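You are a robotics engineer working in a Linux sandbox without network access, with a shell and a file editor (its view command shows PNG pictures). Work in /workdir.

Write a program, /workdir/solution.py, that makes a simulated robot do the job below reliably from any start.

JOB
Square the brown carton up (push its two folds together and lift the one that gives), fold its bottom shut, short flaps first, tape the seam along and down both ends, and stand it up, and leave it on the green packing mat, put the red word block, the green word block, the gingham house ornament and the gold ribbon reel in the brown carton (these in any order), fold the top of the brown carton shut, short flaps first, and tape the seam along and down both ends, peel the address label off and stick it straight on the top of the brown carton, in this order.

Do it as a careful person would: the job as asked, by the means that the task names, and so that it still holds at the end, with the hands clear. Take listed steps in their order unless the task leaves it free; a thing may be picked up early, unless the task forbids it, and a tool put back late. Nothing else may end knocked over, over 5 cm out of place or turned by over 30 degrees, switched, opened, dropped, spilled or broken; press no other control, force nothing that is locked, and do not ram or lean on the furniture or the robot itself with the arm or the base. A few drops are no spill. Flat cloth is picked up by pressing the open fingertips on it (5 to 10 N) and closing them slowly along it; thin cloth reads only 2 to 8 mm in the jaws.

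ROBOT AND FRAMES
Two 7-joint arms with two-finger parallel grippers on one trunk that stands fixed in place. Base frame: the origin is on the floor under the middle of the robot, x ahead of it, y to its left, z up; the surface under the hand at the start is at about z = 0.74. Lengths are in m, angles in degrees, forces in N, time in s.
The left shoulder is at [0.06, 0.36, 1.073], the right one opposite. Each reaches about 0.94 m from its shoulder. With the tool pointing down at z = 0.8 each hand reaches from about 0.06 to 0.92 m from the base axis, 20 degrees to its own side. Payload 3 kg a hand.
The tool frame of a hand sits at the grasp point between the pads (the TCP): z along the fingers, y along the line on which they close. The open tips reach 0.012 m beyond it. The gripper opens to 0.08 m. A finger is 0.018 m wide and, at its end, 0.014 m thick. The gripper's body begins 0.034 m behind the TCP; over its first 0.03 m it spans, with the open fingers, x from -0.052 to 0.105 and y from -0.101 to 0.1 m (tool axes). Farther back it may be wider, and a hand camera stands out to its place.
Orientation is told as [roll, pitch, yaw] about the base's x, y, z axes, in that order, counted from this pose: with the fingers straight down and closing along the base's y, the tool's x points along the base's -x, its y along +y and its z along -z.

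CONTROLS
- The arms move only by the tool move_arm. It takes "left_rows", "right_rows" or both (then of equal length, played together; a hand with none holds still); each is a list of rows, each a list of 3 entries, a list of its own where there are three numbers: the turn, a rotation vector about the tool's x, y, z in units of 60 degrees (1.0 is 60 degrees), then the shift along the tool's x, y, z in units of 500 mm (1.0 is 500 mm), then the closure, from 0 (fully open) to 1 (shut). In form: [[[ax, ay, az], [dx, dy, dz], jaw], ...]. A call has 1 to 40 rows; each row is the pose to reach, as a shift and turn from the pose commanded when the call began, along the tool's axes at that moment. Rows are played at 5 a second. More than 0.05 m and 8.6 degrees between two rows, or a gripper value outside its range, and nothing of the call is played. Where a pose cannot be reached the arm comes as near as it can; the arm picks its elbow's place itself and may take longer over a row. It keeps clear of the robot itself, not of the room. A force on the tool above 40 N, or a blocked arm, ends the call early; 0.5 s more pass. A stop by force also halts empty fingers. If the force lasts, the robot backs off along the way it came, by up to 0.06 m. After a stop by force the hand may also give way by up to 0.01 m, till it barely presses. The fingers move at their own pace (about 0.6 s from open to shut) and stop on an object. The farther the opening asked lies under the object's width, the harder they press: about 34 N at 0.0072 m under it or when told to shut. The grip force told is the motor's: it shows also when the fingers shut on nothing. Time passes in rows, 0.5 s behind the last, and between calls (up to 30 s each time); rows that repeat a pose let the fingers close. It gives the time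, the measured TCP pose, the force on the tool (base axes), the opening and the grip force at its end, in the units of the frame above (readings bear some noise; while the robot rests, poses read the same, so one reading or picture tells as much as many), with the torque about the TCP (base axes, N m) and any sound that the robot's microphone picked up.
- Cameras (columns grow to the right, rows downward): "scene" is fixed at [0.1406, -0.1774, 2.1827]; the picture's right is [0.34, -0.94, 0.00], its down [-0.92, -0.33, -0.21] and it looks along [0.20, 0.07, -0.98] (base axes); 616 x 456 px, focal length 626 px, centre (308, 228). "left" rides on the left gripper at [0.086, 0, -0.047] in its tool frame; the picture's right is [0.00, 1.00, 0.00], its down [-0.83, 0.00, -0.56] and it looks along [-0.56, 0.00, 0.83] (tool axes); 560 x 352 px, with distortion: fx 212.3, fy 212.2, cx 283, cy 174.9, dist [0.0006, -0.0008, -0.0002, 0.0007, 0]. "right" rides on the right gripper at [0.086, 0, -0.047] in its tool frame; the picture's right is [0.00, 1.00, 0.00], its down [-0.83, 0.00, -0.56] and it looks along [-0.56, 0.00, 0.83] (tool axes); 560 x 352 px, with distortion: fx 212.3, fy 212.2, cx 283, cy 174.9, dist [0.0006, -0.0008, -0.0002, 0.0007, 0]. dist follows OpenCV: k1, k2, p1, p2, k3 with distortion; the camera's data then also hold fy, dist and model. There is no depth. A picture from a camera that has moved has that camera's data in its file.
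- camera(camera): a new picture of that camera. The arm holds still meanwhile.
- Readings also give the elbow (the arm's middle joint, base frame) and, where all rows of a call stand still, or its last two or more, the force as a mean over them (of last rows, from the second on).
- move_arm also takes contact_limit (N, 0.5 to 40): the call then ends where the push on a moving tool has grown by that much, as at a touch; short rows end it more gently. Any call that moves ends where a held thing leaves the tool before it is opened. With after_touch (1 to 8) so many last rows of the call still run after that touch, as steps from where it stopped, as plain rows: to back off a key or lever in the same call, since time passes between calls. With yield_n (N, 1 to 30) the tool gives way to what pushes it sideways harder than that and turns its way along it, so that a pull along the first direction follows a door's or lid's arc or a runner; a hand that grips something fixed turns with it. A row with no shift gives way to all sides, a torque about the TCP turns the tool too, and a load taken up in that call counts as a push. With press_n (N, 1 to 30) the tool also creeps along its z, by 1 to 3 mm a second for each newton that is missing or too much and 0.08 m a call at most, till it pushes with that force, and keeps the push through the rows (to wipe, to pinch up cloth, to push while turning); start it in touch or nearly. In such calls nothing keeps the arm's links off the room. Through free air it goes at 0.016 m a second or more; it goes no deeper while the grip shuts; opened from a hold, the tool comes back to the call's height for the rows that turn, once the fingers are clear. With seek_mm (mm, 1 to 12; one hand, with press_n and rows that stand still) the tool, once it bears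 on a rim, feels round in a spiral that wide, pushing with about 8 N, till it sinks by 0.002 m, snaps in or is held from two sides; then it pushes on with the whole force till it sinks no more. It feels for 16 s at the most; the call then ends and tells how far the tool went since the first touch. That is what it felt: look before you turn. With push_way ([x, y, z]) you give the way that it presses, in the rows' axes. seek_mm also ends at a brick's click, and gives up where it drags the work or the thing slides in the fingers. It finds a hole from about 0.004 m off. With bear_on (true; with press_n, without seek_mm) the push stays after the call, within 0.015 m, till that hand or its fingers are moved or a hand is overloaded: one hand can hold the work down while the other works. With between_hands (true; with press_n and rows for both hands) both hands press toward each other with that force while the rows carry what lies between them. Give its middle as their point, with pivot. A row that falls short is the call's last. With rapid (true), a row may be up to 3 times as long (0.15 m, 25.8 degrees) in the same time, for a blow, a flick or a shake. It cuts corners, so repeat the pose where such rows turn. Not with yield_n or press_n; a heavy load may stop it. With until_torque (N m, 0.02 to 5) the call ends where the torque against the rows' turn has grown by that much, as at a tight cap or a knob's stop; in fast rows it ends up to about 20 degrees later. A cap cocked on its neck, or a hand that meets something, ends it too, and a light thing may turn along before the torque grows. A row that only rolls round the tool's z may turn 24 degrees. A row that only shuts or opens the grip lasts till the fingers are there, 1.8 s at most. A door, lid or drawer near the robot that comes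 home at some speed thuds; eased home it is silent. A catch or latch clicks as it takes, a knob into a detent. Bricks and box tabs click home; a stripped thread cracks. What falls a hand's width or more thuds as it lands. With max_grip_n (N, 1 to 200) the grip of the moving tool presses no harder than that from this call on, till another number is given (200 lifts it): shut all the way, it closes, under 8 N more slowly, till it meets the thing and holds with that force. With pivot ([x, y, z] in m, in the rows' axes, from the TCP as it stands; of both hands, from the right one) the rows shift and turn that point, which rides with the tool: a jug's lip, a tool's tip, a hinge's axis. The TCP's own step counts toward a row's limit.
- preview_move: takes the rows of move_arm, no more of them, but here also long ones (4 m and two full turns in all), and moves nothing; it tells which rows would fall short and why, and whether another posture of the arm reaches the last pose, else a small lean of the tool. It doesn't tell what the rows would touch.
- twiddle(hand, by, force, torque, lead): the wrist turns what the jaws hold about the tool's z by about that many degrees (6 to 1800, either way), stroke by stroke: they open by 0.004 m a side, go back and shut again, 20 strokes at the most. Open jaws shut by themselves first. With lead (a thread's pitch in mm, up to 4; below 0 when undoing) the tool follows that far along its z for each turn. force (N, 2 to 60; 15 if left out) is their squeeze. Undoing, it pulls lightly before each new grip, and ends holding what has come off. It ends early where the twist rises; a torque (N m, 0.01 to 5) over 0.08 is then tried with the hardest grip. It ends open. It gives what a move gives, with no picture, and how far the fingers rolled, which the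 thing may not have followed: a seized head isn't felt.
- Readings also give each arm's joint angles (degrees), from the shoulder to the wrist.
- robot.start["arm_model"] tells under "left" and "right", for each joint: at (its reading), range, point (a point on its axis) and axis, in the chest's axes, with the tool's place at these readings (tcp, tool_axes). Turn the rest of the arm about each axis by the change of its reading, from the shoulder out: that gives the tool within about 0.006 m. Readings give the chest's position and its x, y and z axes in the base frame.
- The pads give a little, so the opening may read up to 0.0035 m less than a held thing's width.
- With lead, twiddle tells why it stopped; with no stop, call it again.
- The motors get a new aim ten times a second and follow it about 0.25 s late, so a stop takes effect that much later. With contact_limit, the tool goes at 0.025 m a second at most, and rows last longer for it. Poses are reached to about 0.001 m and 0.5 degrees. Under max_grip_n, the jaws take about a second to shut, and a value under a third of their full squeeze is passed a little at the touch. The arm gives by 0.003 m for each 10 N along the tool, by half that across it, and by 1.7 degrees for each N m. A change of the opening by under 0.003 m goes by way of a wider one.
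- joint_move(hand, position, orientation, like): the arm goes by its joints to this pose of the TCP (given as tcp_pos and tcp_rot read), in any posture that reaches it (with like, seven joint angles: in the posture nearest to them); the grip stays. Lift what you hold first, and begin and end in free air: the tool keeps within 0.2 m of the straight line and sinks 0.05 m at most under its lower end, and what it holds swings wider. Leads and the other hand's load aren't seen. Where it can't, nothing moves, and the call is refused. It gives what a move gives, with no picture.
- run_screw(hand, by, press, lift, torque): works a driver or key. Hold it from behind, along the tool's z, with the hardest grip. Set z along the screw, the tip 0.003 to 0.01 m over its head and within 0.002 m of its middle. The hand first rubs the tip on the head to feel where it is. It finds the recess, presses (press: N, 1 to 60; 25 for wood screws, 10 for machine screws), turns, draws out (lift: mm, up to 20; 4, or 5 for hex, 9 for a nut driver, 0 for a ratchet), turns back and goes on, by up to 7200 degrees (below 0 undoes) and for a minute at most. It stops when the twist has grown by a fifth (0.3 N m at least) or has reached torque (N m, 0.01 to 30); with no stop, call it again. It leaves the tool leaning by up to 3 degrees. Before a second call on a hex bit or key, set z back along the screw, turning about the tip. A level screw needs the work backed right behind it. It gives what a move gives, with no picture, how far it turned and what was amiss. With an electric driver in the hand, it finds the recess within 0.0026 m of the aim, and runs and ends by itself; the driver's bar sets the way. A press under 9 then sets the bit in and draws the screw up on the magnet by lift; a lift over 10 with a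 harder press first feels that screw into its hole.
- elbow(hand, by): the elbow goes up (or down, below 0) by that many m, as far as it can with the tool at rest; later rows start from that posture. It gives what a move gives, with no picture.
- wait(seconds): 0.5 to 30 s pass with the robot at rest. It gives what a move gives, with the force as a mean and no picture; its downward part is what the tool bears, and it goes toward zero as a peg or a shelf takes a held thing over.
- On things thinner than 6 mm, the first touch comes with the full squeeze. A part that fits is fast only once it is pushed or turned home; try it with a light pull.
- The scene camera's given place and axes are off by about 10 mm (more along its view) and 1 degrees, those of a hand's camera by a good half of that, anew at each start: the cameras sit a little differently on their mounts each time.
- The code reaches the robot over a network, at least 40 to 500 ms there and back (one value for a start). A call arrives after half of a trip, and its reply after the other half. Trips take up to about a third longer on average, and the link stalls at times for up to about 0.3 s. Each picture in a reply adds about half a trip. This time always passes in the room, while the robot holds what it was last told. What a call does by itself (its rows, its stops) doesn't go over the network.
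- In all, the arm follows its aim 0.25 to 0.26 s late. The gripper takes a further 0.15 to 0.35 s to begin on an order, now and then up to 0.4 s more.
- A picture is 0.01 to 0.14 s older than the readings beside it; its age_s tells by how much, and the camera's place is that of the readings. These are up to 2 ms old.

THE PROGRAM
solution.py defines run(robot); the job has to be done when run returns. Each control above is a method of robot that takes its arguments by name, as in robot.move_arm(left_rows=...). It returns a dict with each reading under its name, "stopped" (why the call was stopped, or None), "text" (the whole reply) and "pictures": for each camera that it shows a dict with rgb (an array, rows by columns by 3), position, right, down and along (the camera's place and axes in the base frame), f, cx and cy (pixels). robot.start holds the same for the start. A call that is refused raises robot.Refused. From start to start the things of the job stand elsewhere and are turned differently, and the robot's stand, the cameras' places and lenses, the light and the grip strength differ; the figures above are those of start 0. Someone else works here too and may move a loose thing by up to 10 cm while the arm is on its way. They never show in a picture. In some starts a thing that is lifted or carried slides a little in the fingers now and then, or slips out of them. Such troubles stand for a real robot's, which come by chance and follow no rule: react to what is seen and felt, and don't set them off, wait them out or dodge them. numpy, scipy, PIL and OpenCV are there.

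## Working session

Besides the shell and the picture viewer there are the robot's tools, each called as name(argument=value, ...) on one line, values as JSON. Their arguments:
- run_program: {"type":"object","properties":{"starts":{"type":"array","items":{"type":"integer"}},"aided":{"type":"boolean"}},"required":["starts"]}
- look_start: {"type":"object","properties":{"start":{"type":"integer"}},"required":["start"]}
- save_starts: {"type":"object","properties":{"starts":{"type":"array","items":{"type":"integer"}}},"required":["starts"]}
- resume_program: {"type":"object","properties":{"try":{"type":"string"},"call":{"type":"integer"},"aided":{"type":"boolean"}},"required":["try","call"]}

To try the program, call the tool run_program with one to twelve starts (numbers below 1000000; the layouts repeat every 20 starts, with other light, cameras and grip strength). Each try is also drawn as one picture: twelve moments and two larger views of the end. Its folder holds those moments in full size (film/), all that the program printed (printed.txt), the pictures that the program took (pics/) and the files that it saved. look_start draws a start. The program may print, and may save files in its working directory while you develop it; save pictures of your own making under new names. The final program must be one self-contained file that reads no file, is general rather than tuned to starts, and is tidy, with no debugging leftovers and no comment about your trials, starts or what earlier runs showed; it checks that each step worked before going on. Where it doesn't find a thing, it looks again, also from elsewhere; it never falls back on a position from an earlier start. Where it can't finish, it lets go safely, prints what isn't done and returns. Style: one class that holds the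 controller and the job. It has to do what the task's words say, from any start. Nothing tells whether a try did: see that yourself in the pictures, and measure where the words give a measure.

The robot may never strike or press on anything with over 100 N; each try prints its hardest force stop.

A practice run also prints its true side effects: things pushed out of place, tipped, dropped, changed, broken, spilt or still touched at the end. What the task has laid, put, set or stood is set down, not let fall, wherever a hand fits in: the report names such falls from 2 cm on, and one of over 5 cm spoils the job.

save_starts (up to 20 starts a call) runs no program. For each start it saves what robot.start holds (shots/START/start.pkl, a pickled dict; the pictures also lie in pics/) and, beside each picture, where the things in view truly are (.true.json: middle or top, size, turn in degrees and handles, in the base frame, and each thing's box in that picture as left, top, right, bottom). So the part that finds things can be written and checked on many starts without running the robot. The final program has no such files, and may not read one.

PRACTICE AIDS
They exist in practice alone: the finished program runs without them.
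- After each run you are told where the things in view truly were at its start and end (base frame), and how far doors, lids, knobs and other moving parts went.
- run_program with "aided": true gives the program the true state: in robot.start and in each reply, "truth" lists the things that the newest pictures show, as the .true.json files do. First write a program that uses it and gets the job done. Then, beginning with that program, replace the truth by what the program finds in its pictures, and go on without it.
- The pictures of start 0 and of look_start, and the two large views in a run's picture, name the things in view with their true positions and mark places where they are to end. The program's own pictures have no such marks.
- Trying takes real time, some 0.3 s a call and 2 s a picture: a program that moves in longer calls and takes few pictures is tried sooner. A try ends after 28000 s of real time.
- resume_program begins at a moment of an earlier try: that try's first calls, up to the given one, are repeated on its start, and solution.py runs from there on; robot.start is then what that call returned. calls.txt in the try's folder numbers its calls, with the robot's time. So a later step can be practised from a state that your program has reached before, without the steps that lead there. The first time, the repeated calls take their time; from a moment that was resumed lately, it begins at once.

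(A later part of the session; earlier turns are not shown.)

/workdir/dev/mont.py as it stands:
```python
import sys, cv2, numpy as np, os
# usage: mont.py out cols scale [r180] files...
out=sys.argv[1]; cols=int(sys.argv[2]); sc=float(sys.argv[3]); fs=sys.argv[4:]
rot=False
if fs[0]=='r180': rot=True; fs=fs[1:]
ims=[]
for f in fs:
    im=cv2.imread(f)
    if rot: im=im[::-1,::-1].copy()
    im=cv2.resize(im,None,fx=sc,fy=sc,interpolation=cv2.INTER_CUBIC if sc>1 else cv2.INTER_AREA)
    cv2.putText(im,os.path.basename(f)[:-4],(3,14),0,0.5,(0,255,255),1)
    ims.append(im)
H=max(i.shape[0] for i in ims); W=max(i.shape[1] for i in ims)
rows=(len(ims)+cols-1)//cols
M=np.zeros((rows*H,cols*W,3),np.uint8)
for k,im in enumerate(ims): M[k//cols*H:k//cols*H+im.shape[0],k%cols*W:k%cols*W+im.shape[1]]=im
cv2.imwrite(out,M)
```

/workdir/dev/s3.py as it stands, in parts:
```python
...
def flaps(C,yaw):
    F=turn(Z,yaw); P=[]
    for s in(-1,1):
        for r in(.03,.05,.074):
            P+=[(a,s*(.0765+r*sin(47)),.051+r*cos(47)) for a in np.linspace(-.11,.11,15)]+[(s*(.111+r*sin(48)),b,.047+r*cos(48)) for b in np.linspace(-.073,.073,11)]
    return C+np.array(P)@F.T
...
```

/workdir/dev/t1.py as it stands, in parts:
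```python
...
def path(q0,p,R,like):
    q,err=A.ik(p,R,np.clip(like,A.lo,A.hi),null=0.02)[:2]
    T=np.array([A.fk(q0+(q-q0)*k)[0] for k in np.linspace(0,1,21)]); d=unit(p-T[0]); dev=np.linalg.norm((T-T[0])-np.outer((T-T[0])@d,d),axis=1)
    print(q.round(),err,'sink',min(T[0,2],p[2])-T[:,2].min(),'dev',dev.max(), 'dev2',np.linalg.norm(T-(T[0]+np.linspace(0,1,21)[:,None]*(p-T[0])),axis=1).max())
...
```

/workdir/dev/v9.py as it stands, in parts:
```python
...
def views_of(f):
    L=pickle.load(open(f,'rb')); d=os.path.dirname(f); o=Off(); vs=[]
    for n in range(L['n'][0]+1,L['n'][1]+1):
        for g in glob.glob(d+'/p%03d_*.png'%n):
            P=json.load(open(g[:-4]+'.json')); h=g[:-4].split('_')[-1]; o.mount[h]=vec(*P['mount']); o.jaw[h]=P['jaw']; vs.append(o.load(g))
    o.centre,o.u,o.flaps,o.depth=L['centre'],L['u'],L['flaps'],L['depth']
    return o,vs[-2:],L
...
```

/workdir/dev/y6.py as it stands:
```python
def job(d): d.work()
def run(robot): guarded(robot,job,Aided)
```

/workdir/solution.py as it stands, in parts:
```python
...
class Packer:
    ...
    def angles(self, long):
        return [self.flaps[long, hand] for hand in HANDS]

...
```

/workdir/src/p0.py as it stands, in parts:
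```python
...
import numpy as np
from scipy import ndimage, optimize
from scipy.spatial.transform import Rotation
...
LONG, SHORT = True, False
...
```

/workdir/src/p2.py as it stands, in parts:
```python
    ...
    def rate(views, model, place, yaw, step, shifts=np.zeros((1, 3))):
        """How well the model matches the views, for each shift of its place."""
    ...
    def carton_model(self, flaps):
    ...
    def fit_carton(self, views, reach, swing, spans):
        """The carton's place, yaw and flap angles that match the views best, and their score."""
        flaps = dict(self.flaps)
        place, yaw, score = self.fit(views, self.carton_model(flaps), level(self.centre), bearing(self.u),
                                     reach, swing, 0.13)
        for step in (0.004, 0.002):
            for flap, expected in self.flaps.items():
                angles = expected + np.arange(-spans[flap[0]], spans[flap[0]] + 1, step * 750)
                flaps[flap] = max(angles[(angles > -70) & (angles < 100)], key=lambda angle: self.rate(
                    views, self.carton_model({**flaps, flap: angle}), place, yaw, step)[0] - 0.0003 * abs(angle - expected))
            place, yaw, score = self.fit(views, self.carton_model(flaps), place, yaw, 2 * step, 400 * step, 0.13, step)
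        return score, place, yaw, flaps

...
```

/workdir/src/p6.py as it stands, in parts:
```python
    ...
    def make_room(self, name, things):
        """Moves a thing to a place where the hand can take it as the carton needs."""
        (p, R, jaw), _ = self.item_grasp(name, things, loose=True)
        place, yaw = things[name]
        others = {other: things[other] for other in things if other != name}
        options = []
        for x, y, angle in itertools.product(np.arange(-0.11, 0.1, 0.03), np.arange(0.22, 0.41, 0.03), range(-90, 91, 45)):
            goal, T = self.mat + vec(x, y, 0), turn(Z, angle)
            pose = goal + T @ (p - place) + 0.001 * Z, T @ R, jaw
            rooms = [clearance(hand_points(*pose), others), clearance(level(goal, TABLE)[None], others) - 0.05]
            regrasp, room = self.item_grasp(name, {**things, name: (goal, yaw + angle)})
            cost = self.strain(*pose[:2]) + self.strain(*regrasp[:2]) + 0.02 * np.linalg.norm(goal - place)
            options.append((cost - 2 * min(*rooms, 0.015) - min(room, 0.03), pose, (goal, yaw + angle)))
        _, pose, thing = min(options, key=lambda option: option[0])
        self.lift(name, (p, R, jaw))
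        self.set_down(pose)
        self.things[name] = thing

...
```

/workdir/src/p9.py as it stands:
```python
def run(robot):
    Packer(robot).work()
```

```bash
cd /workdir; sed -i '1i\\' src/p3.py src/p5.py; printf '\n\n' >> src/p0.py; cat > /tmp/e.py <<'E'
import sys; sys.path.insert(0,'dev'); from ed import *
sub('src/p2.py','''                flaps[flap] = max(angles[(angles > -70) & (angles < 100)], key=lambda angle: self.rate(
                    views, self.carton_model({**flaps, flap: angle}), place, yaw, step)[0] - 0.0003 * abs(angle - expected))
''','''                angles = angles[(angles > -70) & (angles < 100)]
                scores = [self.rate(views, self.carton_model({**flaps, flap: a}), place, yaw, step)[0] for a in angles]
                flaps[flap] = angles[np.argmax(scores - 0.0003 * abs(angles - expected))]
''')
sub('src/p6.py','''        for x, y, angle in itertools.product(np.arange(-0.11, 0.1, 0.03), np.arange(0.22, 0.41, 0.03), range(-90, 91, 45)):
''','''        for x, y, angle in itertools.product(np.arange(-0.11, 0.1, 0.03), np.arange(0.22, 0.41, 0.03),
                                             range(-90, 91, 45)):
''')
E
python3 /tmp/e.py; dev/b.sh dev/y6.py; (cd dev; python3 - <<'E'
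from v9 import *
f=sorted(glob.glob('/workdir/runs/083_start224/look_*.pkl'))[3]
o,vs,L=views_of(f); print(o.fit_carton(vs,0.012,5,{LONG:48,SHORT:48}),L['true'])
E
); cat src/p[0-9].py > solution.py; python3 - <<'E'
import ast,re,collections
s=open('/workdir/solution.py').read(); t=ast.parse(s)
names=[n.name for n in ast.walk(t) if isinstance(n,ast.FunctionDef)]+[x.id for n in t.body if isinstance(n,ast.Assign) for g in n.targets for x in ast.walk(g) if isinstance(x,ast.Name)]+['contextlib','itertools','cv2','ndimage','optimize']
print('unused',[n for n in names if len(re.findall(r'\b%s\b'%n,s))<2]); print(max(map(len,s.split('\n'))), re.findall(r'\n\n\n\n',s))
E
sed -n 262,276p solution.py
```

```text
(np.float64(0.8012169565448042), array([ 0.5, -0.2,  0. ]), np.float64(-82.94821175223602), {(True, 'left'): np.float64(-46.0), (True, 'right'): np.float64(-47.5), (False, 'left'): np.float64(-3.0), (False, 'right'): np.float64(1.5)}) (array([ 0.5, -0.1,  0.9]), array([ 0.1, -1. ,  0. ]), {(True, 'left'): -46.8, (True, 'right'): -47.3, (False, 'left'): 0.3, (False, 'right'): -0.0})
unused ['__init__', 'ndimage']
120 []

    Given a `foot`, the sides that face the camera count as part of the prism.
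    """
    points, ways = along_rims(np.array([level(p, top) for p in shape]) @ turn(Z, yaw).T + level(place), spacing)
    outward = np.cross(ways, Z)
    if foot is not None:
        points[((view['eye'] - points) * outward).sum(axis=1) > 0, 2] = foot
    return points, ways, outward


class Packer:
    """The controller of the two arms, and the job."""

    def __init__(self, robot):
        self.robot = robot
```

```bash
cd /workdir; sed -i 's/from scipy import ndimage, optimize/from scipy import optimize/' src/p0.py; grep -n ndimage dev/d.py; cat src/p[0-9].py > solution.py; python3 -c "import solution; print('ok')"; md5sum solution.py; cp solution.py final_v1.py; rm -rf src_bak11; cp -r src src_bak11
```

```text
ok
203c69be54948e77382e58a3ae97beb7  solution.py
```

run_program(starts=[315,319,305,309])

```text
start 315: the program ran to its end; ended at 1423 s after 690 calls; force stops 0; side effects: none; picture: runs/084_start315/film.png
truly, at the start (base frame, m): brown carton middle [0.471, -0.056, 0.742], turned -104.0 degrees; green packing mat top [0.466, -0.135, 0.74], turned -90.0 degrees; red word block middle [0.485, 0.328, 0.758], turned 70.0 degrees; brown carton inside top [0.428, -0.044, 0.818], turned -104.0 degrees; green word block middle [0.34, 0.194, 0.758], turned -73.0 degrees; gingham house ornament middle [0.477, 0.131, 0.751], turned -130.0 degrees; gold ribbon reel middle [0.481, 0.223, 0.754], turned -108.0 degrees; address label middle [0.584, 0.165, 0.815], turned -90.0 degrees; carton leaflet middle [0.835, -0.175, 0.873], turned -90.0 degrees; brown carton front top flap middle [0.557, -0.078, 0.742], turned to 0.0 degrees (shut 90.0, open 0.0); brown carton left top flap middle [0.562, -0.043, 0.748], turned to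 0.0 degrees (shut 90.0, open 0.0); brown carton back top flap middle [0.52, -0.223, 0.751], turned to 0.0 degrees (shut 90.0, open 0.0); brown carton left wall middle [0.48, -0.022, 0.748], turned to 2.0 degrees (shut 90.0, open 0.0); label feeder middle [0.622, 0.165, 0.777], turned -90.0 degrees; brown carton back wall middle [0.434, -0.201, 0.751], turned to 178.0 degrees (shut 90.0, open 0.0); brown carton left bottom flap middle [0.398, 0.0, 0.748], turned to 0.0 degrees (shut 90.0, open 0.0)
truly, at the end (base frame, m): brown carton middle [0.578, -0.159, 0.792], turned -90.0 degrees; address label middle [0.466, -0.163, 0.845], turned 179.0 degrees; red tape gun middle [0.487, -0.436, 0.769], turned 7.0 degrees; brown carton right top flap middle [0.501, -0.234, 0.838], turned to 91.0 degrees (shut 90.0, open 0.0); brown carton right wall middle [0.501, -0.272, 0.792], turned to 89.2 degrees (shut 90.0, open 0.0); label feeder middle [0.622, 0.165, 0.777], turned -90.0 degrees; brown carton back top flap middle [0.463, -0.161, 0.843], turned to 90.2 degrees (shut 90.0, open 0.0); brown carton front top flap middle [0.54, -0.159, 0.843], turned to 90.3 degrees (shut 90.0, open 0.0); brown carton back wall middle [0.425, -0.161, 0.792], turned to 90.8 degrees (shut 90.0, open 0.0); brown carton left wall middle [0.502, -0.048, 0.792], turned to 89.2 degrees (shut 90.0, open 0.0); brown carton left top flap middle [0.502, -0.086, 0.838], turned to 92.4 degrees (shut 90.0, open 0.0)
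truly, parts that move: brown carton front top flap turns from 90 (shut) to 0 (open) degrees: 0 at the start, -84.5 to 90.5 on the way, 90.3 at the end; brown carton left top flap turns from 90 (shut) to 0 (open) degrees: 0 at the start, -86.3 to 156.3 on the way, 92.4 at the end; brown carton back top flap turns from 90 (shut) to 0 (open) degrees: 0 at the start, -84.8 to 90.4 on the way, 90.2 at the end; brown carton left wall turns from 90 (shut) to 0 (open) degrees: 2 at the start, 2 to 135 on the way, 89.2 at the end; brown carton back wall turns from 90 (shut) to 0 (open) degrees: 178 at the start, 45 to 178 on the way, 90.8 at the end; brown carton left bottom flap turns from 90 (shut) to 0 (open) degrees: 0 at the start, 0 to 154.1 on the way, 89.7 at the end; brown carton front bottom flap turns from 90 (shut) to 0 (open) degrees: 0 at the start, -85 to 90.4 on the way, 90 at the end; brown carton right top flap turns from 90 (shut) to 0 (open) degrees: -0 at the start, -86.5 to 153.7 on the way, 91 at the end
The job is done.

start 319: the program ran to its end; ended at 1728 s after 754 calls; force stops 4, the hardest at 53 N; side effects: none; picture: runs/084_start319/film.png
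truly, at the start (base frame, m): brown carton middle [0.515, -0.099, 0.742], turned -90.0 degrees; green packing mat top [0.566, -0.185, 0.74], turned -90.0 degrees; red word block middle [0.718, 0.228, 0.758], turned -135.0 degrees; brown carton inside top [0.47, -0.099, 0.818], turned -90.0 degrees; green word block middle [0.472, 0.102, 0.758], turned -170.0 degrees; gingham house ornament middle [0.482, 0.201, 0.751], turned -34.0 degrees; gold ribbon reel middle [0.574, 0.1, 0.754], turned 13.0 degrees; address label middle [0.696, 0.065, 0.815], turned -85.0 degrees; brown carton back wall middle [0.516, -0.249, 0.751], turned to 178.0 degrees (shut 90.0, open 0.0); brown carton back top flap middle [0.605, -0.248, 0.751], turned to 0.0 degrees (shut 90.0, open 0.0); brown carton back bottom flap middle [0.427, -0.249, 0.751], turned to 0.0 degrees (shut 90.0, open 0.0); red tape gun middle [0.574, -0.469, 0.769], turned -8.0 degrees; brown carton front top flap middle [0.604, -0.098, 0.742], turned to 0.0 degrees (shut 90.0, open 0.0); label feeder middle [0.733, 0.069, 0.777], turned -85.0 degrees; brown carton left top flap middle [0.6, -0.063, 0.748], turned to 0.0 degrees (shut 90.0, open 0.0); brown carton left wall middle [0.515, -0.064, 0.748], turned to 2.0 degrees (shut 90.0, open 0.0)
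truly, at the end (base frame, m): brown carton middle [0.582, -0.188, 0.792], turned -145.0 degrees; green packing mat top [0.566, -0.185, 0.74], turned -90.0 degrees; red word block middle [0.505, -0.148, 0.765], turned 122.0 degrees; green word block middle [0.559, -0.113, 0.764], turned -42.0 degrees; gingham house ornament middle [0.535, -0.129, 0.793], turned -146.0 degrees; gold ribbon reel middle [0.537, -0.127, 0.818], turned 178.0 degrees; address label middle [0.696, 0.065, 0.815], turned -85.0 degrees; brown carton back top flap middle [0.497, -0.065, 0.881], turned to 5.3 degrees (shut 90.0, open 0.0); brown carton front top flap middle [0.58, -0.186, 0.881], turned to 5.1 degrees (shut 90.0, open 0.0); brown carton right top flap middle [0.478, -0.168, 0.844], turned to 82.7 degrees (shut 90.0, open 0.0); brown carton left top flap middle [0.599, -0.082, 0.831], turned to 102.6 degrees (shut 90.0, open 0.0); brown carton back wall middle [0.495, -0.062, 0.793], turned to 89.3 degrees (shut 90.0, open 0.0); brown carton left wall middle [0.629, -0.06, 0.792], turned to 90.7 degrees (shut 90.0, open 0.0); brown carton right wall middle [0.447, -0.19, 0.792], turned to 90.7 degrees (shut 90.0, open 0.0); brown carton back bottom flap middle [0.517, -0.093, 0.742], turned to 89.9 degrees (shut 90.0, open 0.0); brown carton front bottom flap middle [0.56, -0.157, 0.742], turned to 89.9 degrees (shut 90.0, open 0.0)
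truly, parts that move: brown carton back wall turns from 90 (shut) to 0 (open) degrees: 178 at the start, 45 to 178 on the way, 89.3 at the end; brown carton back top flap turns from 90 (shut) to 0 (open) degrees: 0 at the start, -85.5 to 34.6 on the way, 5.3 at the end; brown carton back bottom flap turns from 90 (shut) to 0 (open) degrees: 0 at the start, -86.1 to 90.5 on the way, 89.9 at the end; brown carton front top flap turns from 90 (shut) to 0 (open) degrees: 0 at the start, -85.9 to 20.6 on the way, 5.1 at the end; brown carton left top flap turns from 90 (shut) to 0 (open) degrees: 0 at the start, -85.3 to 168.6 on the way, 102.6 at the end; brown carton left wall turns from 90 (shut) to 0 (open) degrees: 2 at the start, 2 to 135 on the way, 90.7 at the end; brown carton front bottom flap turns from 90 (shut) to 0 (open) degrees: 0 at the start, -85 to 90.5 on the way, 89.9 at the end; brown carton left bottom flap turns from 90 (shut) to 0 (open) degrees: 0 at the start, 0 to 153.9 on the way, 89.7 at the end
Trying again, because a move was stopped: stopped in row 9 (right hand): the held thing left the tool; the commanded pose is now the measured one.
Trying again, because the flaps spring back too far.
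Trying again, because a move was stopped: stopped in row 17 (left hand): the force on the tool passed its limit at 48 N (the readings are from after the stop); the commanded pose is now the measured one.
Trying again, because a move was stopped: stopped in row 17 (left hand): the force on the tool passed its limit at 52 N (the readings are from after the stop); the commanded pose is now the measured one.
Trying again, because a move was stopped: stopped in row 17 (left hand): the force on the tool passed its limit at 53 N (the readings are from after the stop); the commanded pose is now the measured one.
Stopped, because a move was stopped: stopped in row 17 (left hand): the force on the tool passed its limit at 46 N (the readings are from after the stop); the commanded pose is now the measured one. Not done: fold its top shut, tape its top, leave it on the mat, stick the label on, press the label down.

start 305: the program ran to its end; ended at 1476 s after 718 calls; force stops 5, the hardest at 64 N; side effects: none; picture: runs/084_start305/film.png
truly, at the start (base frame, m): brown carton middle [0.409, -0.03, 0.742], turned -56.0 degrees; green packing mat top [0.466, -0.135, 0.74], turned -90.0 degrees; red word block middle [0.505, 0.267, 0.758], turned 0.0 degrees; brown carton inside top [0.372, -0.055, 0.818], turned -56.0 degrees; green word block middle [0.331, 0.302, 0.758], turned 72.0 degrees; gingham house ornament middle [0.526, 0.181, 0.751], turned 36.0 degrees; gold ribbon reel middle [0.347, 0.184, 0.754], turned -24.0 degrees; address label middle [0.68, 0.126, 0.815], turned -60.0 degrees; carton leaflet middle [0.826, -0.18, 0.873], turned -93.0 degrees; brown carton back top flap middle [0.566, -0.105, 0.751], turned to 0.0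 degrees (shut 90.0, open 0.0); brown carton back wall middle [0.492, -0.154, 0.751], turned to 178.0 degrees (shut 90.0, open 0.0); brown carton left top flap middle [0.46, 0.047, 0.748], turned to 0.0 degrees (shut 90.0, open 0.0); brown carton back bottom flap middle [0.419, -0.204, 0.751], turned to 0.0 degrees (shut 90.0, open 0.0); label feeder middle [0.713, 0.145, 0.777], turned -60.0 degrees; brown carton front top flap middle [0.483, 0.02, 0.742], turned to 0.0 degrees (shut 90.0, open 0.0); brown carton left wall middle [0.389, -0.001, 0.748], turned to 2.0 degrees (shut 90.0, open 0.0)
truly, at the end (base frame, m): brown carton middle [0.581, -0.188, 0.793], turned -144.0 degrees; red word block middle [0.495, -0.145, 0.765], turned -59.0 degrees; brown carton inside top [0.536, -0.126, 0.748], turned -144.0 degrees; green word block middle [0.553, -0.116, 0.764], turned 137.0 degrees; gingham house ornament middle [0.535, -0.132, 0.793], turned -145.0 degrees; gold ribbon reel middle [0.536, -0.132, 0.818], turned -179.0 degrees; address label middle [0.68, 0.126, 0.815], turned -60.0 degrees; brown carton back top flap middle [0.495, -0.065, 0.881], turned to 5.2 degrees (shut 90.0, open 0.0); brown carton front top flap middle [0.579, -0.186, 0.881], turned to 3.5 degrees (shut 90.0, open 0.0); brown carton left top flap middle [0.596, -0.081, 0.832], turned to 100.5 degrees (shut 90.0, open 0.0); brown carton right top flap middle [0.477, -0.169, 0.844], turned to 82.7 degrees (shut 90.0, open 0.0); brown carton back wall middle [0.493, -0.062, 0.792], turned to 89.2 degrees (shut 90.0, open 0.0); brown carton left wall middle [0.627, -0.06, 0.792], turned to 90.8 degrees (shut 90.0, open 0.0); brown carton right wall middle [0.446, -0.191, 0.792], turned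 to 90.8 degrees (shut 90.0, open 0.0); brown carton back bottom flap middle [0.515, -0.093, 0.742], turned to 89.9 degrees (shut 90.0, open 0.0); brown carton front bottom flap middle [0.558, -0.157, 0.742], turned to 89.9 degrees (shut 90.0, open 0.0)
truly, parts that move: brown carton back top flap turns from 90 (shut) to 0 (open) degrees: 0 at the start, -84.9 to 33.2 on the way, 5.2 at the end; brown carton back wall turns from 90 (shut) to 0 (open) degrees: 178 at the start, 45 to 178 on the way, 89.2 at the end; brown carton left top flap turns from 90 (shut) to 0 (open) degrees: 0 at the start, -86 to 165.3 on the way, 100.5 at the end; brown carton back bottom flap turns from 90 (shut) to 0 (open) degrees: 0 at the start, -86.4 to 90.5 on the way, 89.9 at the end; brown carton front top flap turns from 90 (shut) to 0 (open) degrees: 0 at the start, -86.1 to 18.7 on the way, 3.5 at the end; brown carton left wall turns from 90 (shut) to 0 (open) degrees: 2 at the start, 2 to 135 on the way, 90.8 at the end; brown carton left bottom flap turns from 90 (shut) to 0 (open) degrees: 0 at the start, 0 to 159.3 on the way, 89.7 at the end; brown carton front bottom flap turns from 90 (shut) to 0 (open) degrees: 0 at the start, -83.8 to 90.5 on the way, 89.9 at the end
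Trying again, because the red word block is not in the hand.
Trying again, because a move was stopped: stopped in row 16 (left hand): the force on the tool passed its limit at 64 N (the readings are from after the stop); the commanded pose is now the measured one.
Trying again, because a move was stopped: stopped in row 13 (right hand): the force on the tool passed its limit at 40 N (the readings are from after the stop); the commanded pose is now the measured one.
Trying again, because a move was stopped: stopped in row 15 (left hand): the force on the tool passed its limit at 50 N (the readings are from after the stop); the commanded pose is now the measured one.
Trying again, because a move was stopped: stopped in row 17 (left hand): the force on the tool passed its limit at 51 N (the readings are from after the stop); the commanded pose is now the measured one.
Stopped, because a move was stopped: stopped in row 17 (left hand): the force on the tool passed its limit at 49 N (the readings are from after the stop); the commanded pose is now the measured one. Not done: fold its top shut, tape its top, leave it on the mat, stick the label on, press the label down.

start 309: the program ran to its end; ended at 1043 s after 494 calls; force stops 0; side effects: none; picture: runs/084_start309/film.png
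truly, at the start (base frame, m): brown carton middle [0.625, -0.002, 0.742], turned -91.0 degrees; green packing mat top [0.516, -0.085, 0.74], turned -90.0 degrees; red word block middle [0.438, 0.134, 0.758], turned -152.0 degrees; brown carton inside top [0.58, -0.002, 0.818], turned -91.0 degrees; green word block middle [0.446, 0.38, 0.758], turned 58.0 degrees; gingham house ornament middle [0.552, 0.314, 0.751], turned -9.0 degrees; gold ribbon reel middle [0.391, 0.261, 0.754], turned -7.0 degrees; address label middle [0.693, 0.223, 0.815], turned -82.0 degrees; brown carton front bottom flap middle [0.536, -0.001, 0.742], turned to 0.0 degrees (shut 90.0, open 0.0); brown carton left bottom flap middle [0.54, 0.034, 0.748], turned to 0.0 degrees (shut 90.0, open 0.0); brown carton back bottom flap middle [0.534, -0.151, 0.751], turned to 0.0 degrees (shut 90.0, open 0.0); label feeder middle [0.731, 0.228, 0.777], turned -82.0 degrees; brown carton left wall middle [0.625, 0.033, 0.748], turned to 2.0 degrees (shut 90.0, open 0.0); brown carton back wall middle [0.623, -0.152, 0.751], turned to 178.0 degrees (shut 90.0, open 0.0); red tape gun middle [0.521, -0.325, 0.769], turned 3.0 degrees; brown carton left top flap middle [0.71, 0.032, 0.748], turned to 0.0 degrees (shut 90.0, open 0.0)
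truly, at the end (base frame, m): brown carton middle [0.501, -0.067, 0.866], turned -145.0 degrees; red word block middle [0.438, 0.134, 0.758], turned -152.0 degrees; brown carton inside top [0.545, -0.13, 0.911], turned -145.0 degrees; green word block middle [0.446, 0.38, 0.758], turned 58.0 degrees; gingham house ornament middle [0.552, 0.314, 0.751], turned -9.0 degrees; gold ribbon reel middle [0.391, 0.261, 0.754], turned -7.0 degrees; address label middle [0.693, 0.223, 0.815], turned -82.0 degrees; brown carton back bottom flap middle [0.565, -0.164, 0.917], turned to 90.4 degrees (shut 90.0, open 0.0); brown carton right bottom flap middle [0.484, -0.174, 0.912], turned to 91.8 degrees (shut 90.0, open 0.0); brown carton front bottom flap middle [0.523, -0.099, 0.917], turned to 90.5 degrees (shut 90.0, open 0.0); brown carton left bottom flap middle [0.604, -0.088, 0.911], turned to 93.2 degrees (shut 90.0, open 0.0); brown carton back wall middle [0.587, -0.195, 0.866], turned to 91.3 degrees (shut 90.0, open 0.0); brown carton right wall middle [0.452, -0.196, 0.866], turned to 88.7 degrees (shut 90.0, open 0.0); brown carton left wall middle [0.636, -0.067, 0.866], turned to 88.7 degrees (shut 90.0, open 0.0); brown carton front top flap middle [0.501, -0.068, 0.778], turned to 0.4 degrees (shut 90.0, open 0.0); red tape gun middle [0.467, -0.465, 0.767], turned 41.0 degrees
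truly, parts that move: brown carton front bottom flap turns from 90 (shut) to 0 (open) degrees: 0 at the start, -83 to 90.5 on the way, 90.5 at the end; brown carton left bottom flap turns from 90 (shut) to 0 (open) degrees: 0 at the start, 0 to 157.4 on the way, 93.2 at the end; brown carton back bottom flap turns from 90 (shut) to 0 (open) degrees: 0 at the start, -86.2 to 90.4 on the way, 90.4 at the end; brown carton left wall turns from 90 (shut) to 0 (open) degrees: 2 at the start, 2 to 135 on the way, 88.7 at the end; brown carton back wall turns from 90 (shut) to 0 (open) degrees: 178 at the start, 45 to 178 on the way, 91.3 at the end; brown carton left top flap turns from 90 (shut) to 0 (open) degrees: 0 at the start, 0 to 0 on the way, 0 at the end; brown carton front top flap turns from 90 (shut) to 0 (open) degrees: 0 at the start, -0.6 to 1.8 on the way, 0.4 at the end; brown carton back top flap turns from 90 (shut) to 0 (open) degrees: 0 at the start, -0.3 to 1.7 on the way, 0.9 at the end
Trying again, because a move was stopped: stopped in row 12 (right hand): the held thing left the tool; the commanded pose is now the measured one.
Trying again, because a move was stopped: stopped in row 1 (right hand): the held thing left the tool; the commanded pose is now the measured one.
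Trying again, because a move was stopped: stopped in row 9 (right hand): the held thing left the tool; the commanded pose is now the measured one.
Trying again, because a move was stopped: stopped in row 1 (right hand): the held thing left the tool; the commanded pose is now the measured one.
Stopped, because the tape gun is not seen. Not done: tape its bottom, stand it up, open its top, put the red word block in, put the green word block in, put the gingham house ornament in, put the gold ribbon reel in, fold its top shut, tape its top, leave it on the mat, stick the label on, press the label down.
```

```bash
cd /workdir; ls runs | tail -4; ls runs/$(ls runs | tail -1); ls runs/$(ls runs | tail -1)/pics | tail -5
```

```text
084_start305
084_start309
084_start315
084_start319
calls.txt
film
film.png
pics
printed.txt
solution.py
791_right.png
805_left.json
805_left.png
807_right.json
807_right.png
```

```bash
cd /workdir/runs; cat 084_start309/printed.txt | cut -c1-150; python3 - <<'E'
import re
for r in ('084_start309','084_start319','084_start305'):
    L=[l.split() for l in open(r+'/calls.txt')]
    s=''; last=None
    print(r,' '.join('%s:%d'%(l[0],float(l[1])) for l in L if l[3]=='camera'))
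E
head -3 084_start309/calls.txt; ls 084_start309/pics | grep png | tr '\n' ' '
```

```text
Trying again, because a move was stopped: stopped in row 12 (right hand): the held thing left the tool; the commanded pose is now the measured one.
Trying again, because a move was stopped: stopped in row 1 (right hand): the held thing left the tool; the commanded pose is now the measured one.
Trying again, because a move was stopped: stopped in row 9 (right hand): the held thing left the tool; the commanded pose is now the measured one.
Trying again, because a move was stopped: stopped in row 1 (right hand): the held thing left the tool; the commanded pose is now the measured one.
Stopped, because the tape gun is not seen. Not done: tape its bottom, stand it up, open its top, put the red word block in, put the green word block i
084_start309 3:5 4:5 6:12 7:12 9:15 10:16 12:19 13:19 17:52 19:55 22:65 25:69 41:107 43:109 52:130 54:132 108:229 110:233 124:262 126:265 140:303 142:306 152:330 154:332 164:361 166:364 180:399 182:401 192:428 194:431 197:438 200:442 211:463 213:465 215:468 217:470 220:480 223:485 332:711 334:713 336:716 338:718 341:729 344:733 355:753 357:755 359:758 361:760 364:770 367:775 472:995 474:997 476:1000 478:1002 481:1015 483:1018 485:1023 487:1027 489:1032 491:1036
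084_start319 3:3 4:4 6:10 7:11 9:14 10:14 12:18 13:18 17:52 19:55 22:64 25:69 40:100 42:103 51:125 53:127 108:231 110:235 124:266 126:269 140:309 142:313 152:338 154:340 164:370 166:373 180:409 182:411 192:439 194:443 197:450 200:455 321:721 323:724 337:756 339:759 353:795 355:799 369:837 371:840 381:865 383:868 393:891 395:893 398:900 401:905 414:931 416:933 419:940 422:944 435:973 437:975 440:982 443:988 456:1016 458:1019 461:1026 464:1030 477:1057 479:1059 489:1092 491:1094 496:1104 498:1105 500:1108 502:1110 512:1145 514:1147 528:1184 530:1187 540:1212 542:1216 544:1218 546:1221 560:1260 562:1264 572:1288 574:1291 584:1319 586:1322 600:1358 602:1360 612:1386 614:1390 616:1392 618:1395 632:1435 634:1438 644:1462 646:1465 656:1493 658:1496 672:1533 674:1535 684:1559 686:1563 688:1566 690:1568 704:1606 706:1609 716:1633 718:1636 728:1663 730:1666 744:1703 746:1705
084_start305 3:3 4:4 6:9 7:10 9:12 10:12 12:15 13:15 17:49 19:50 28:71 30:73 84:168 86:172 100:200 102:202 116:238 118:241 128:263 130:265 140:294 142:296 156:329 158:331 168:357 170:360 173:367 176:371 283:587 285:589 299:617 301:620 315:654 317:657 331:691 333:694 343:717 345:719 355:740 357:741 360:747 363:750 372:765 374:767 376:769 378:771 381:779 384:782 397:803 399:805 402:811 405:815 418:840 420:842 423:850 426:854 439:879 441:881 444:887 447:891 460:914 462:915 472:946 474:948 488:978 490:980 500:1004 502:1007 504:1009 506:1012 520:1047 522:1050 532:1071 534:1073 536:1075 538:1077 548:1111 550:1114 564:1144 566:1145 576:1168 578:1172 580:1173 582:1176 596:1212 598:1215 608:1237 610:1240 620:1265 622:1268 636:1298 638:1300 648:1323 650:1327 652:1329 654:1331 668:1367 670:1370 680:1392 682:1394 692:1420 694:1422 708:1454 710:1456
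1 2.3 s joint_move
2 4.9 s joint_move
3 5.1 s camera
000_left.png 000_right.png 000_scene.png 003_left.png 005_right.png 008_left.png 009_right.png 011_left.png 012_right.png 015_left.png 016_right.png 022_left.png 024_right.png 028_right.png 032_right.png 053_left.png 056_right.png 068_left.png 070_right.png 133_left.png 136_right.png 152_left.png 154_right.png 170_left.png 173_right.png 184_left.png 186_right.png 197_left.png 200_right.png 215_left.png 217_right.png 228_left.png 231_right.png 234_right.png 237_right.png 249_left.png 251_right.png 253_left.png 255_right.png 259_right.png 262_right.png 378_left.png 380_right.png 382_left.png 384_right.png 387_right.png 390_right.png 402_left.png 404_right.png 406_left.png 408_right.png 411_right.png 414_right.png 524_left.png 526_right.png 528_left.png 530_right.png 534_right.png 536_right.png 538_right.png 540_right.png 542_right.png 544_right.png 
```

View /workdir/runs/084_start309/film.png

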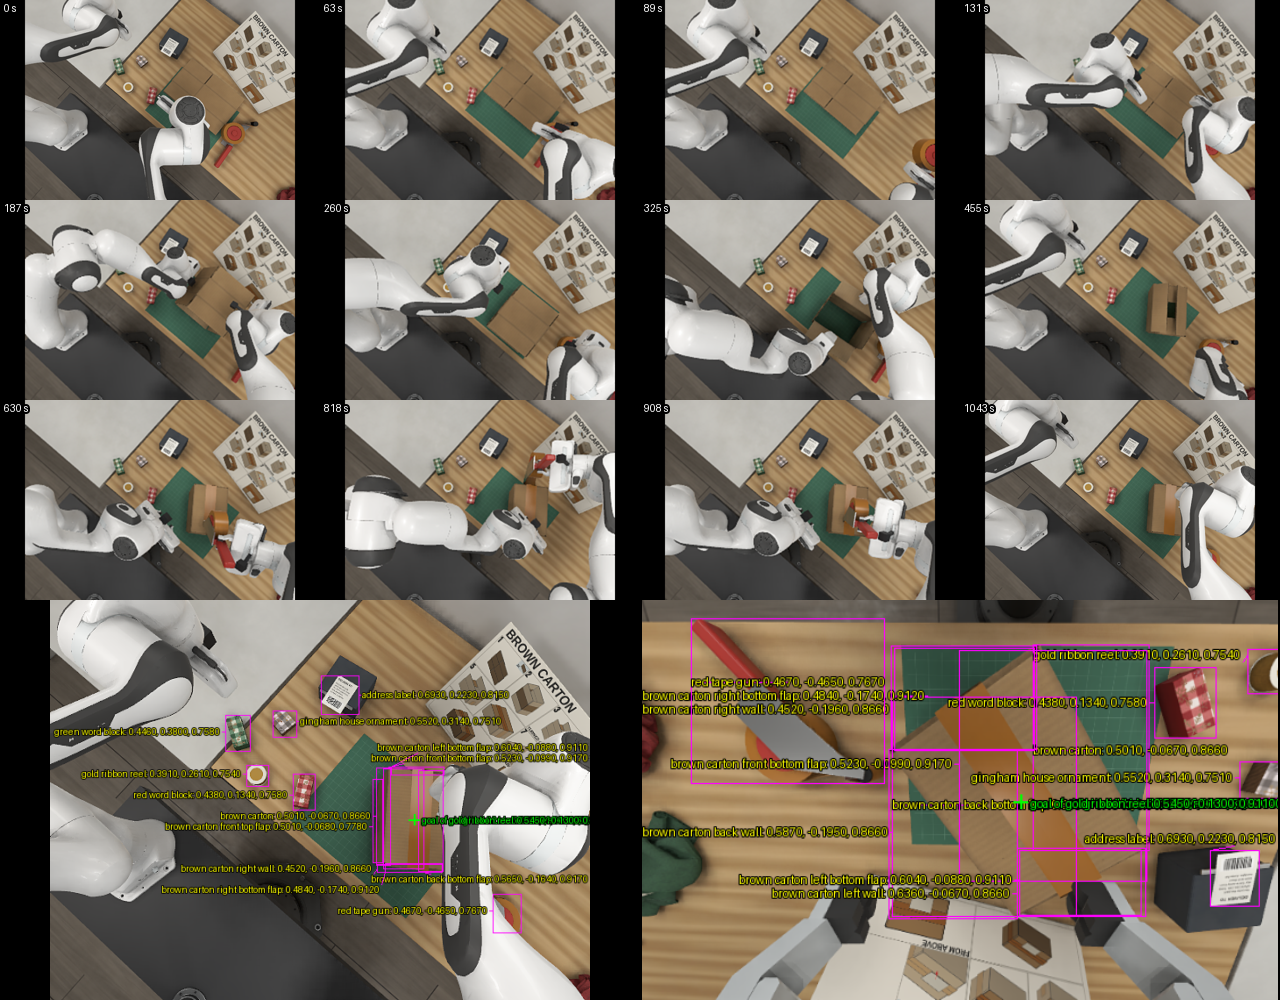

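```bash
cd /workdir/runs; f(){ sed -n "$2p" $1/calls.txt | awk '{printf "%s:%s%s ",$1,$2,substr($4,1,1)}'; echo; }; f 084_start309 25,41; f 084_start309 200,211;  f 084_start309 223,230; f 084_start309 314,332; f 084_start309 344,355; f 084_start309 454,472; echo; f 084_start319 25,40; f 084_start319 306,321; echo; f 084_start315 270,296; cd ..; python3 dev/mont.py view/a.png 3 0.9 runs/084_start309/pics/{237,259,387,411,534}_right.png $(ls runs/084_start319/pics/*right.png | sed -n 9p)
```

```text
25:69.7c 26:71.5m 27:74.2m 28:75.8m 29:77.5m 30:82.8m 31:85.3m 32:87.4m 33:88.8j 34:91.3m 35:96.6m 36:98.8m 37:101.5m 38:103.0m 39:104.9m 40:107.0j 41:107.2c 
200:442.6c 201:444.6m 202:447.2m 203:448.9m 204:450.8m 205:453.9m 206:455.4m 207:457.3m 208:458.8m 209:460.9m 210:463.3j 211:463.5c 
223:485.5c 224:487.4m 225:490.1m 226:491.8m 227:494.1m 228:499.4m 229:501.9m 230:504.5j 
314:673.0m 315:674.9m 316:676.7m 317:678.6m 318:681.3m 319:684.6m 320:686.1m 321:688.3m 322:690.9j 323:696.2m 324:698.4j 325:700.9m 326:701.8m 327:703.3m 328:705.2m 329:706.6m 330:708.8m 331:711.1j 332:711.3c 
344:733.5c 345:735.4m 346:738.1m 347:739.8m 348:741.7m 349:744.1m 350:745.6m 351:747.5m 352:749.0m 353:751.1m 354:753.4j 355:753.5c 
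454:956.8m 455:958.7m 456:960.6m 457:962.5m 458:965.2m 459:968.5m 460:970.0m 461:972.2m 462:974.8j 463:980.2m 464:982.5j 465:985.0m 466:985.9m 467:987.4m 468:989.2m 469:990.7m 470:992.9m 471:995.4j 472:995.5c 

25:69.6c 26:71.7m 27:74.6m 28:76.3m 29:78.1m 30:83.5m 31:86.1m 32:87.3m 33:88.6j 34:91.7m 35:93.2m 36:95.2m 37:96.8m 38:98.2m 39:100.3j 40:100.6c 
306:681.6m 307:685.0m 308:686.6m 309:688.9m 310:691.5j 311:696.3m 312:702.3m 313:704.0j 314:706.6m 315:711.2m 316:713.7m 317:715.5m 318:717.1m 319:719.3m 320:721.2j 321:721.5c 

270:574.6m 271:576.2m 272:578.0m 273:579.9m 274:581.8m 275:583.7m 276:586.4m 277:589.6m 278:591.0m 279:593.1m 280:595.6j 281:600.9m 282:602.6j 283:605.0m 284:609.5m 285:611.7m 286:613.3m 287:615.0m 288:617.2m 289:619.2j 290:619.3c 291:621.1j 292:621.2c 293:624.9j 294:628.6j 295:630.0m 296:635.0m 
```

View /workdir/view/a.png

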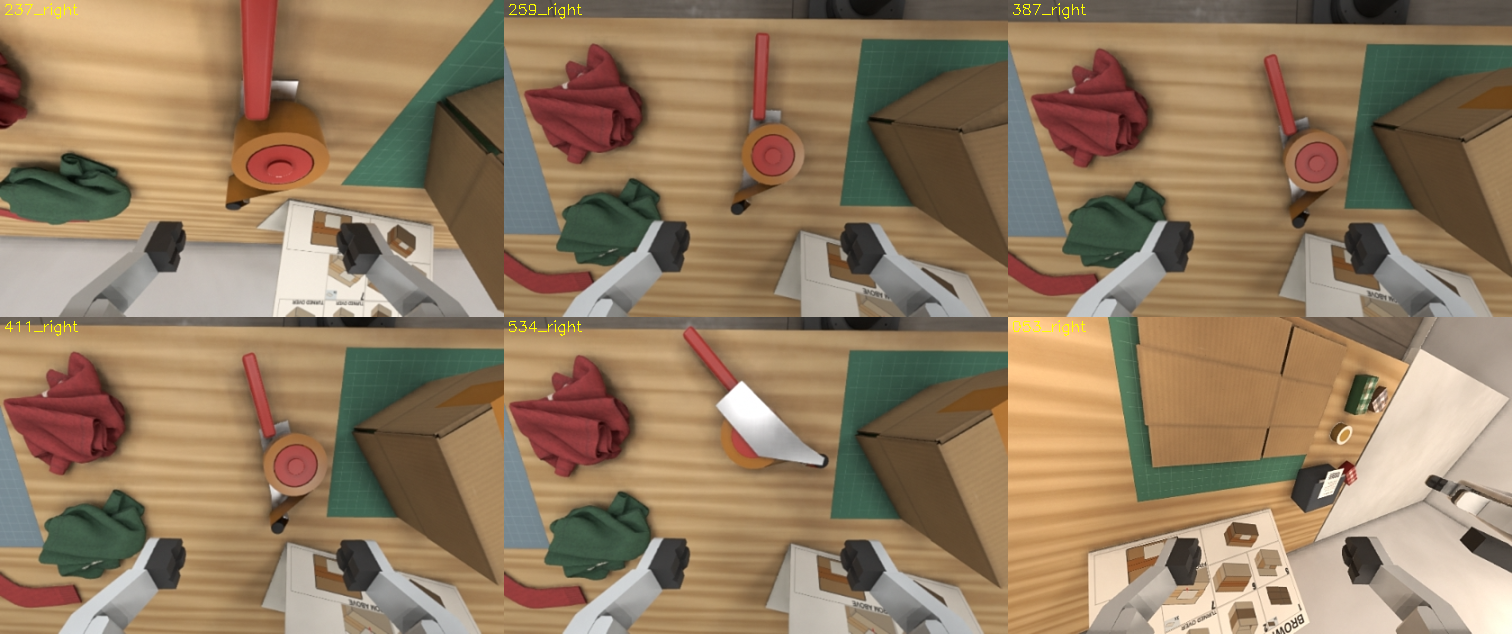

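```bash
cd /workdir; python3 - <<'E'
import glob,os,subprocess
fs=[]
for r,calls in (('084_start319',(414,416,435,456,477,479,489,491)),('084_start305',(397,399,418,439,460,462,472,474))):
    cams=[int(l.split()[0]) for l in open('runs/%s/calls.txt'%r) if l.split()[3]=='camera']
    pics=sorted(glob.glob('runs/%s/pics/*.png'%r))[3:]
    fs+=[pics[cams.index(c)] for c in calls]
subprocess.run(['python3','dev/mont.py','view/b.png','4','0.85']+fs)
E
```

```text
(no output)
```

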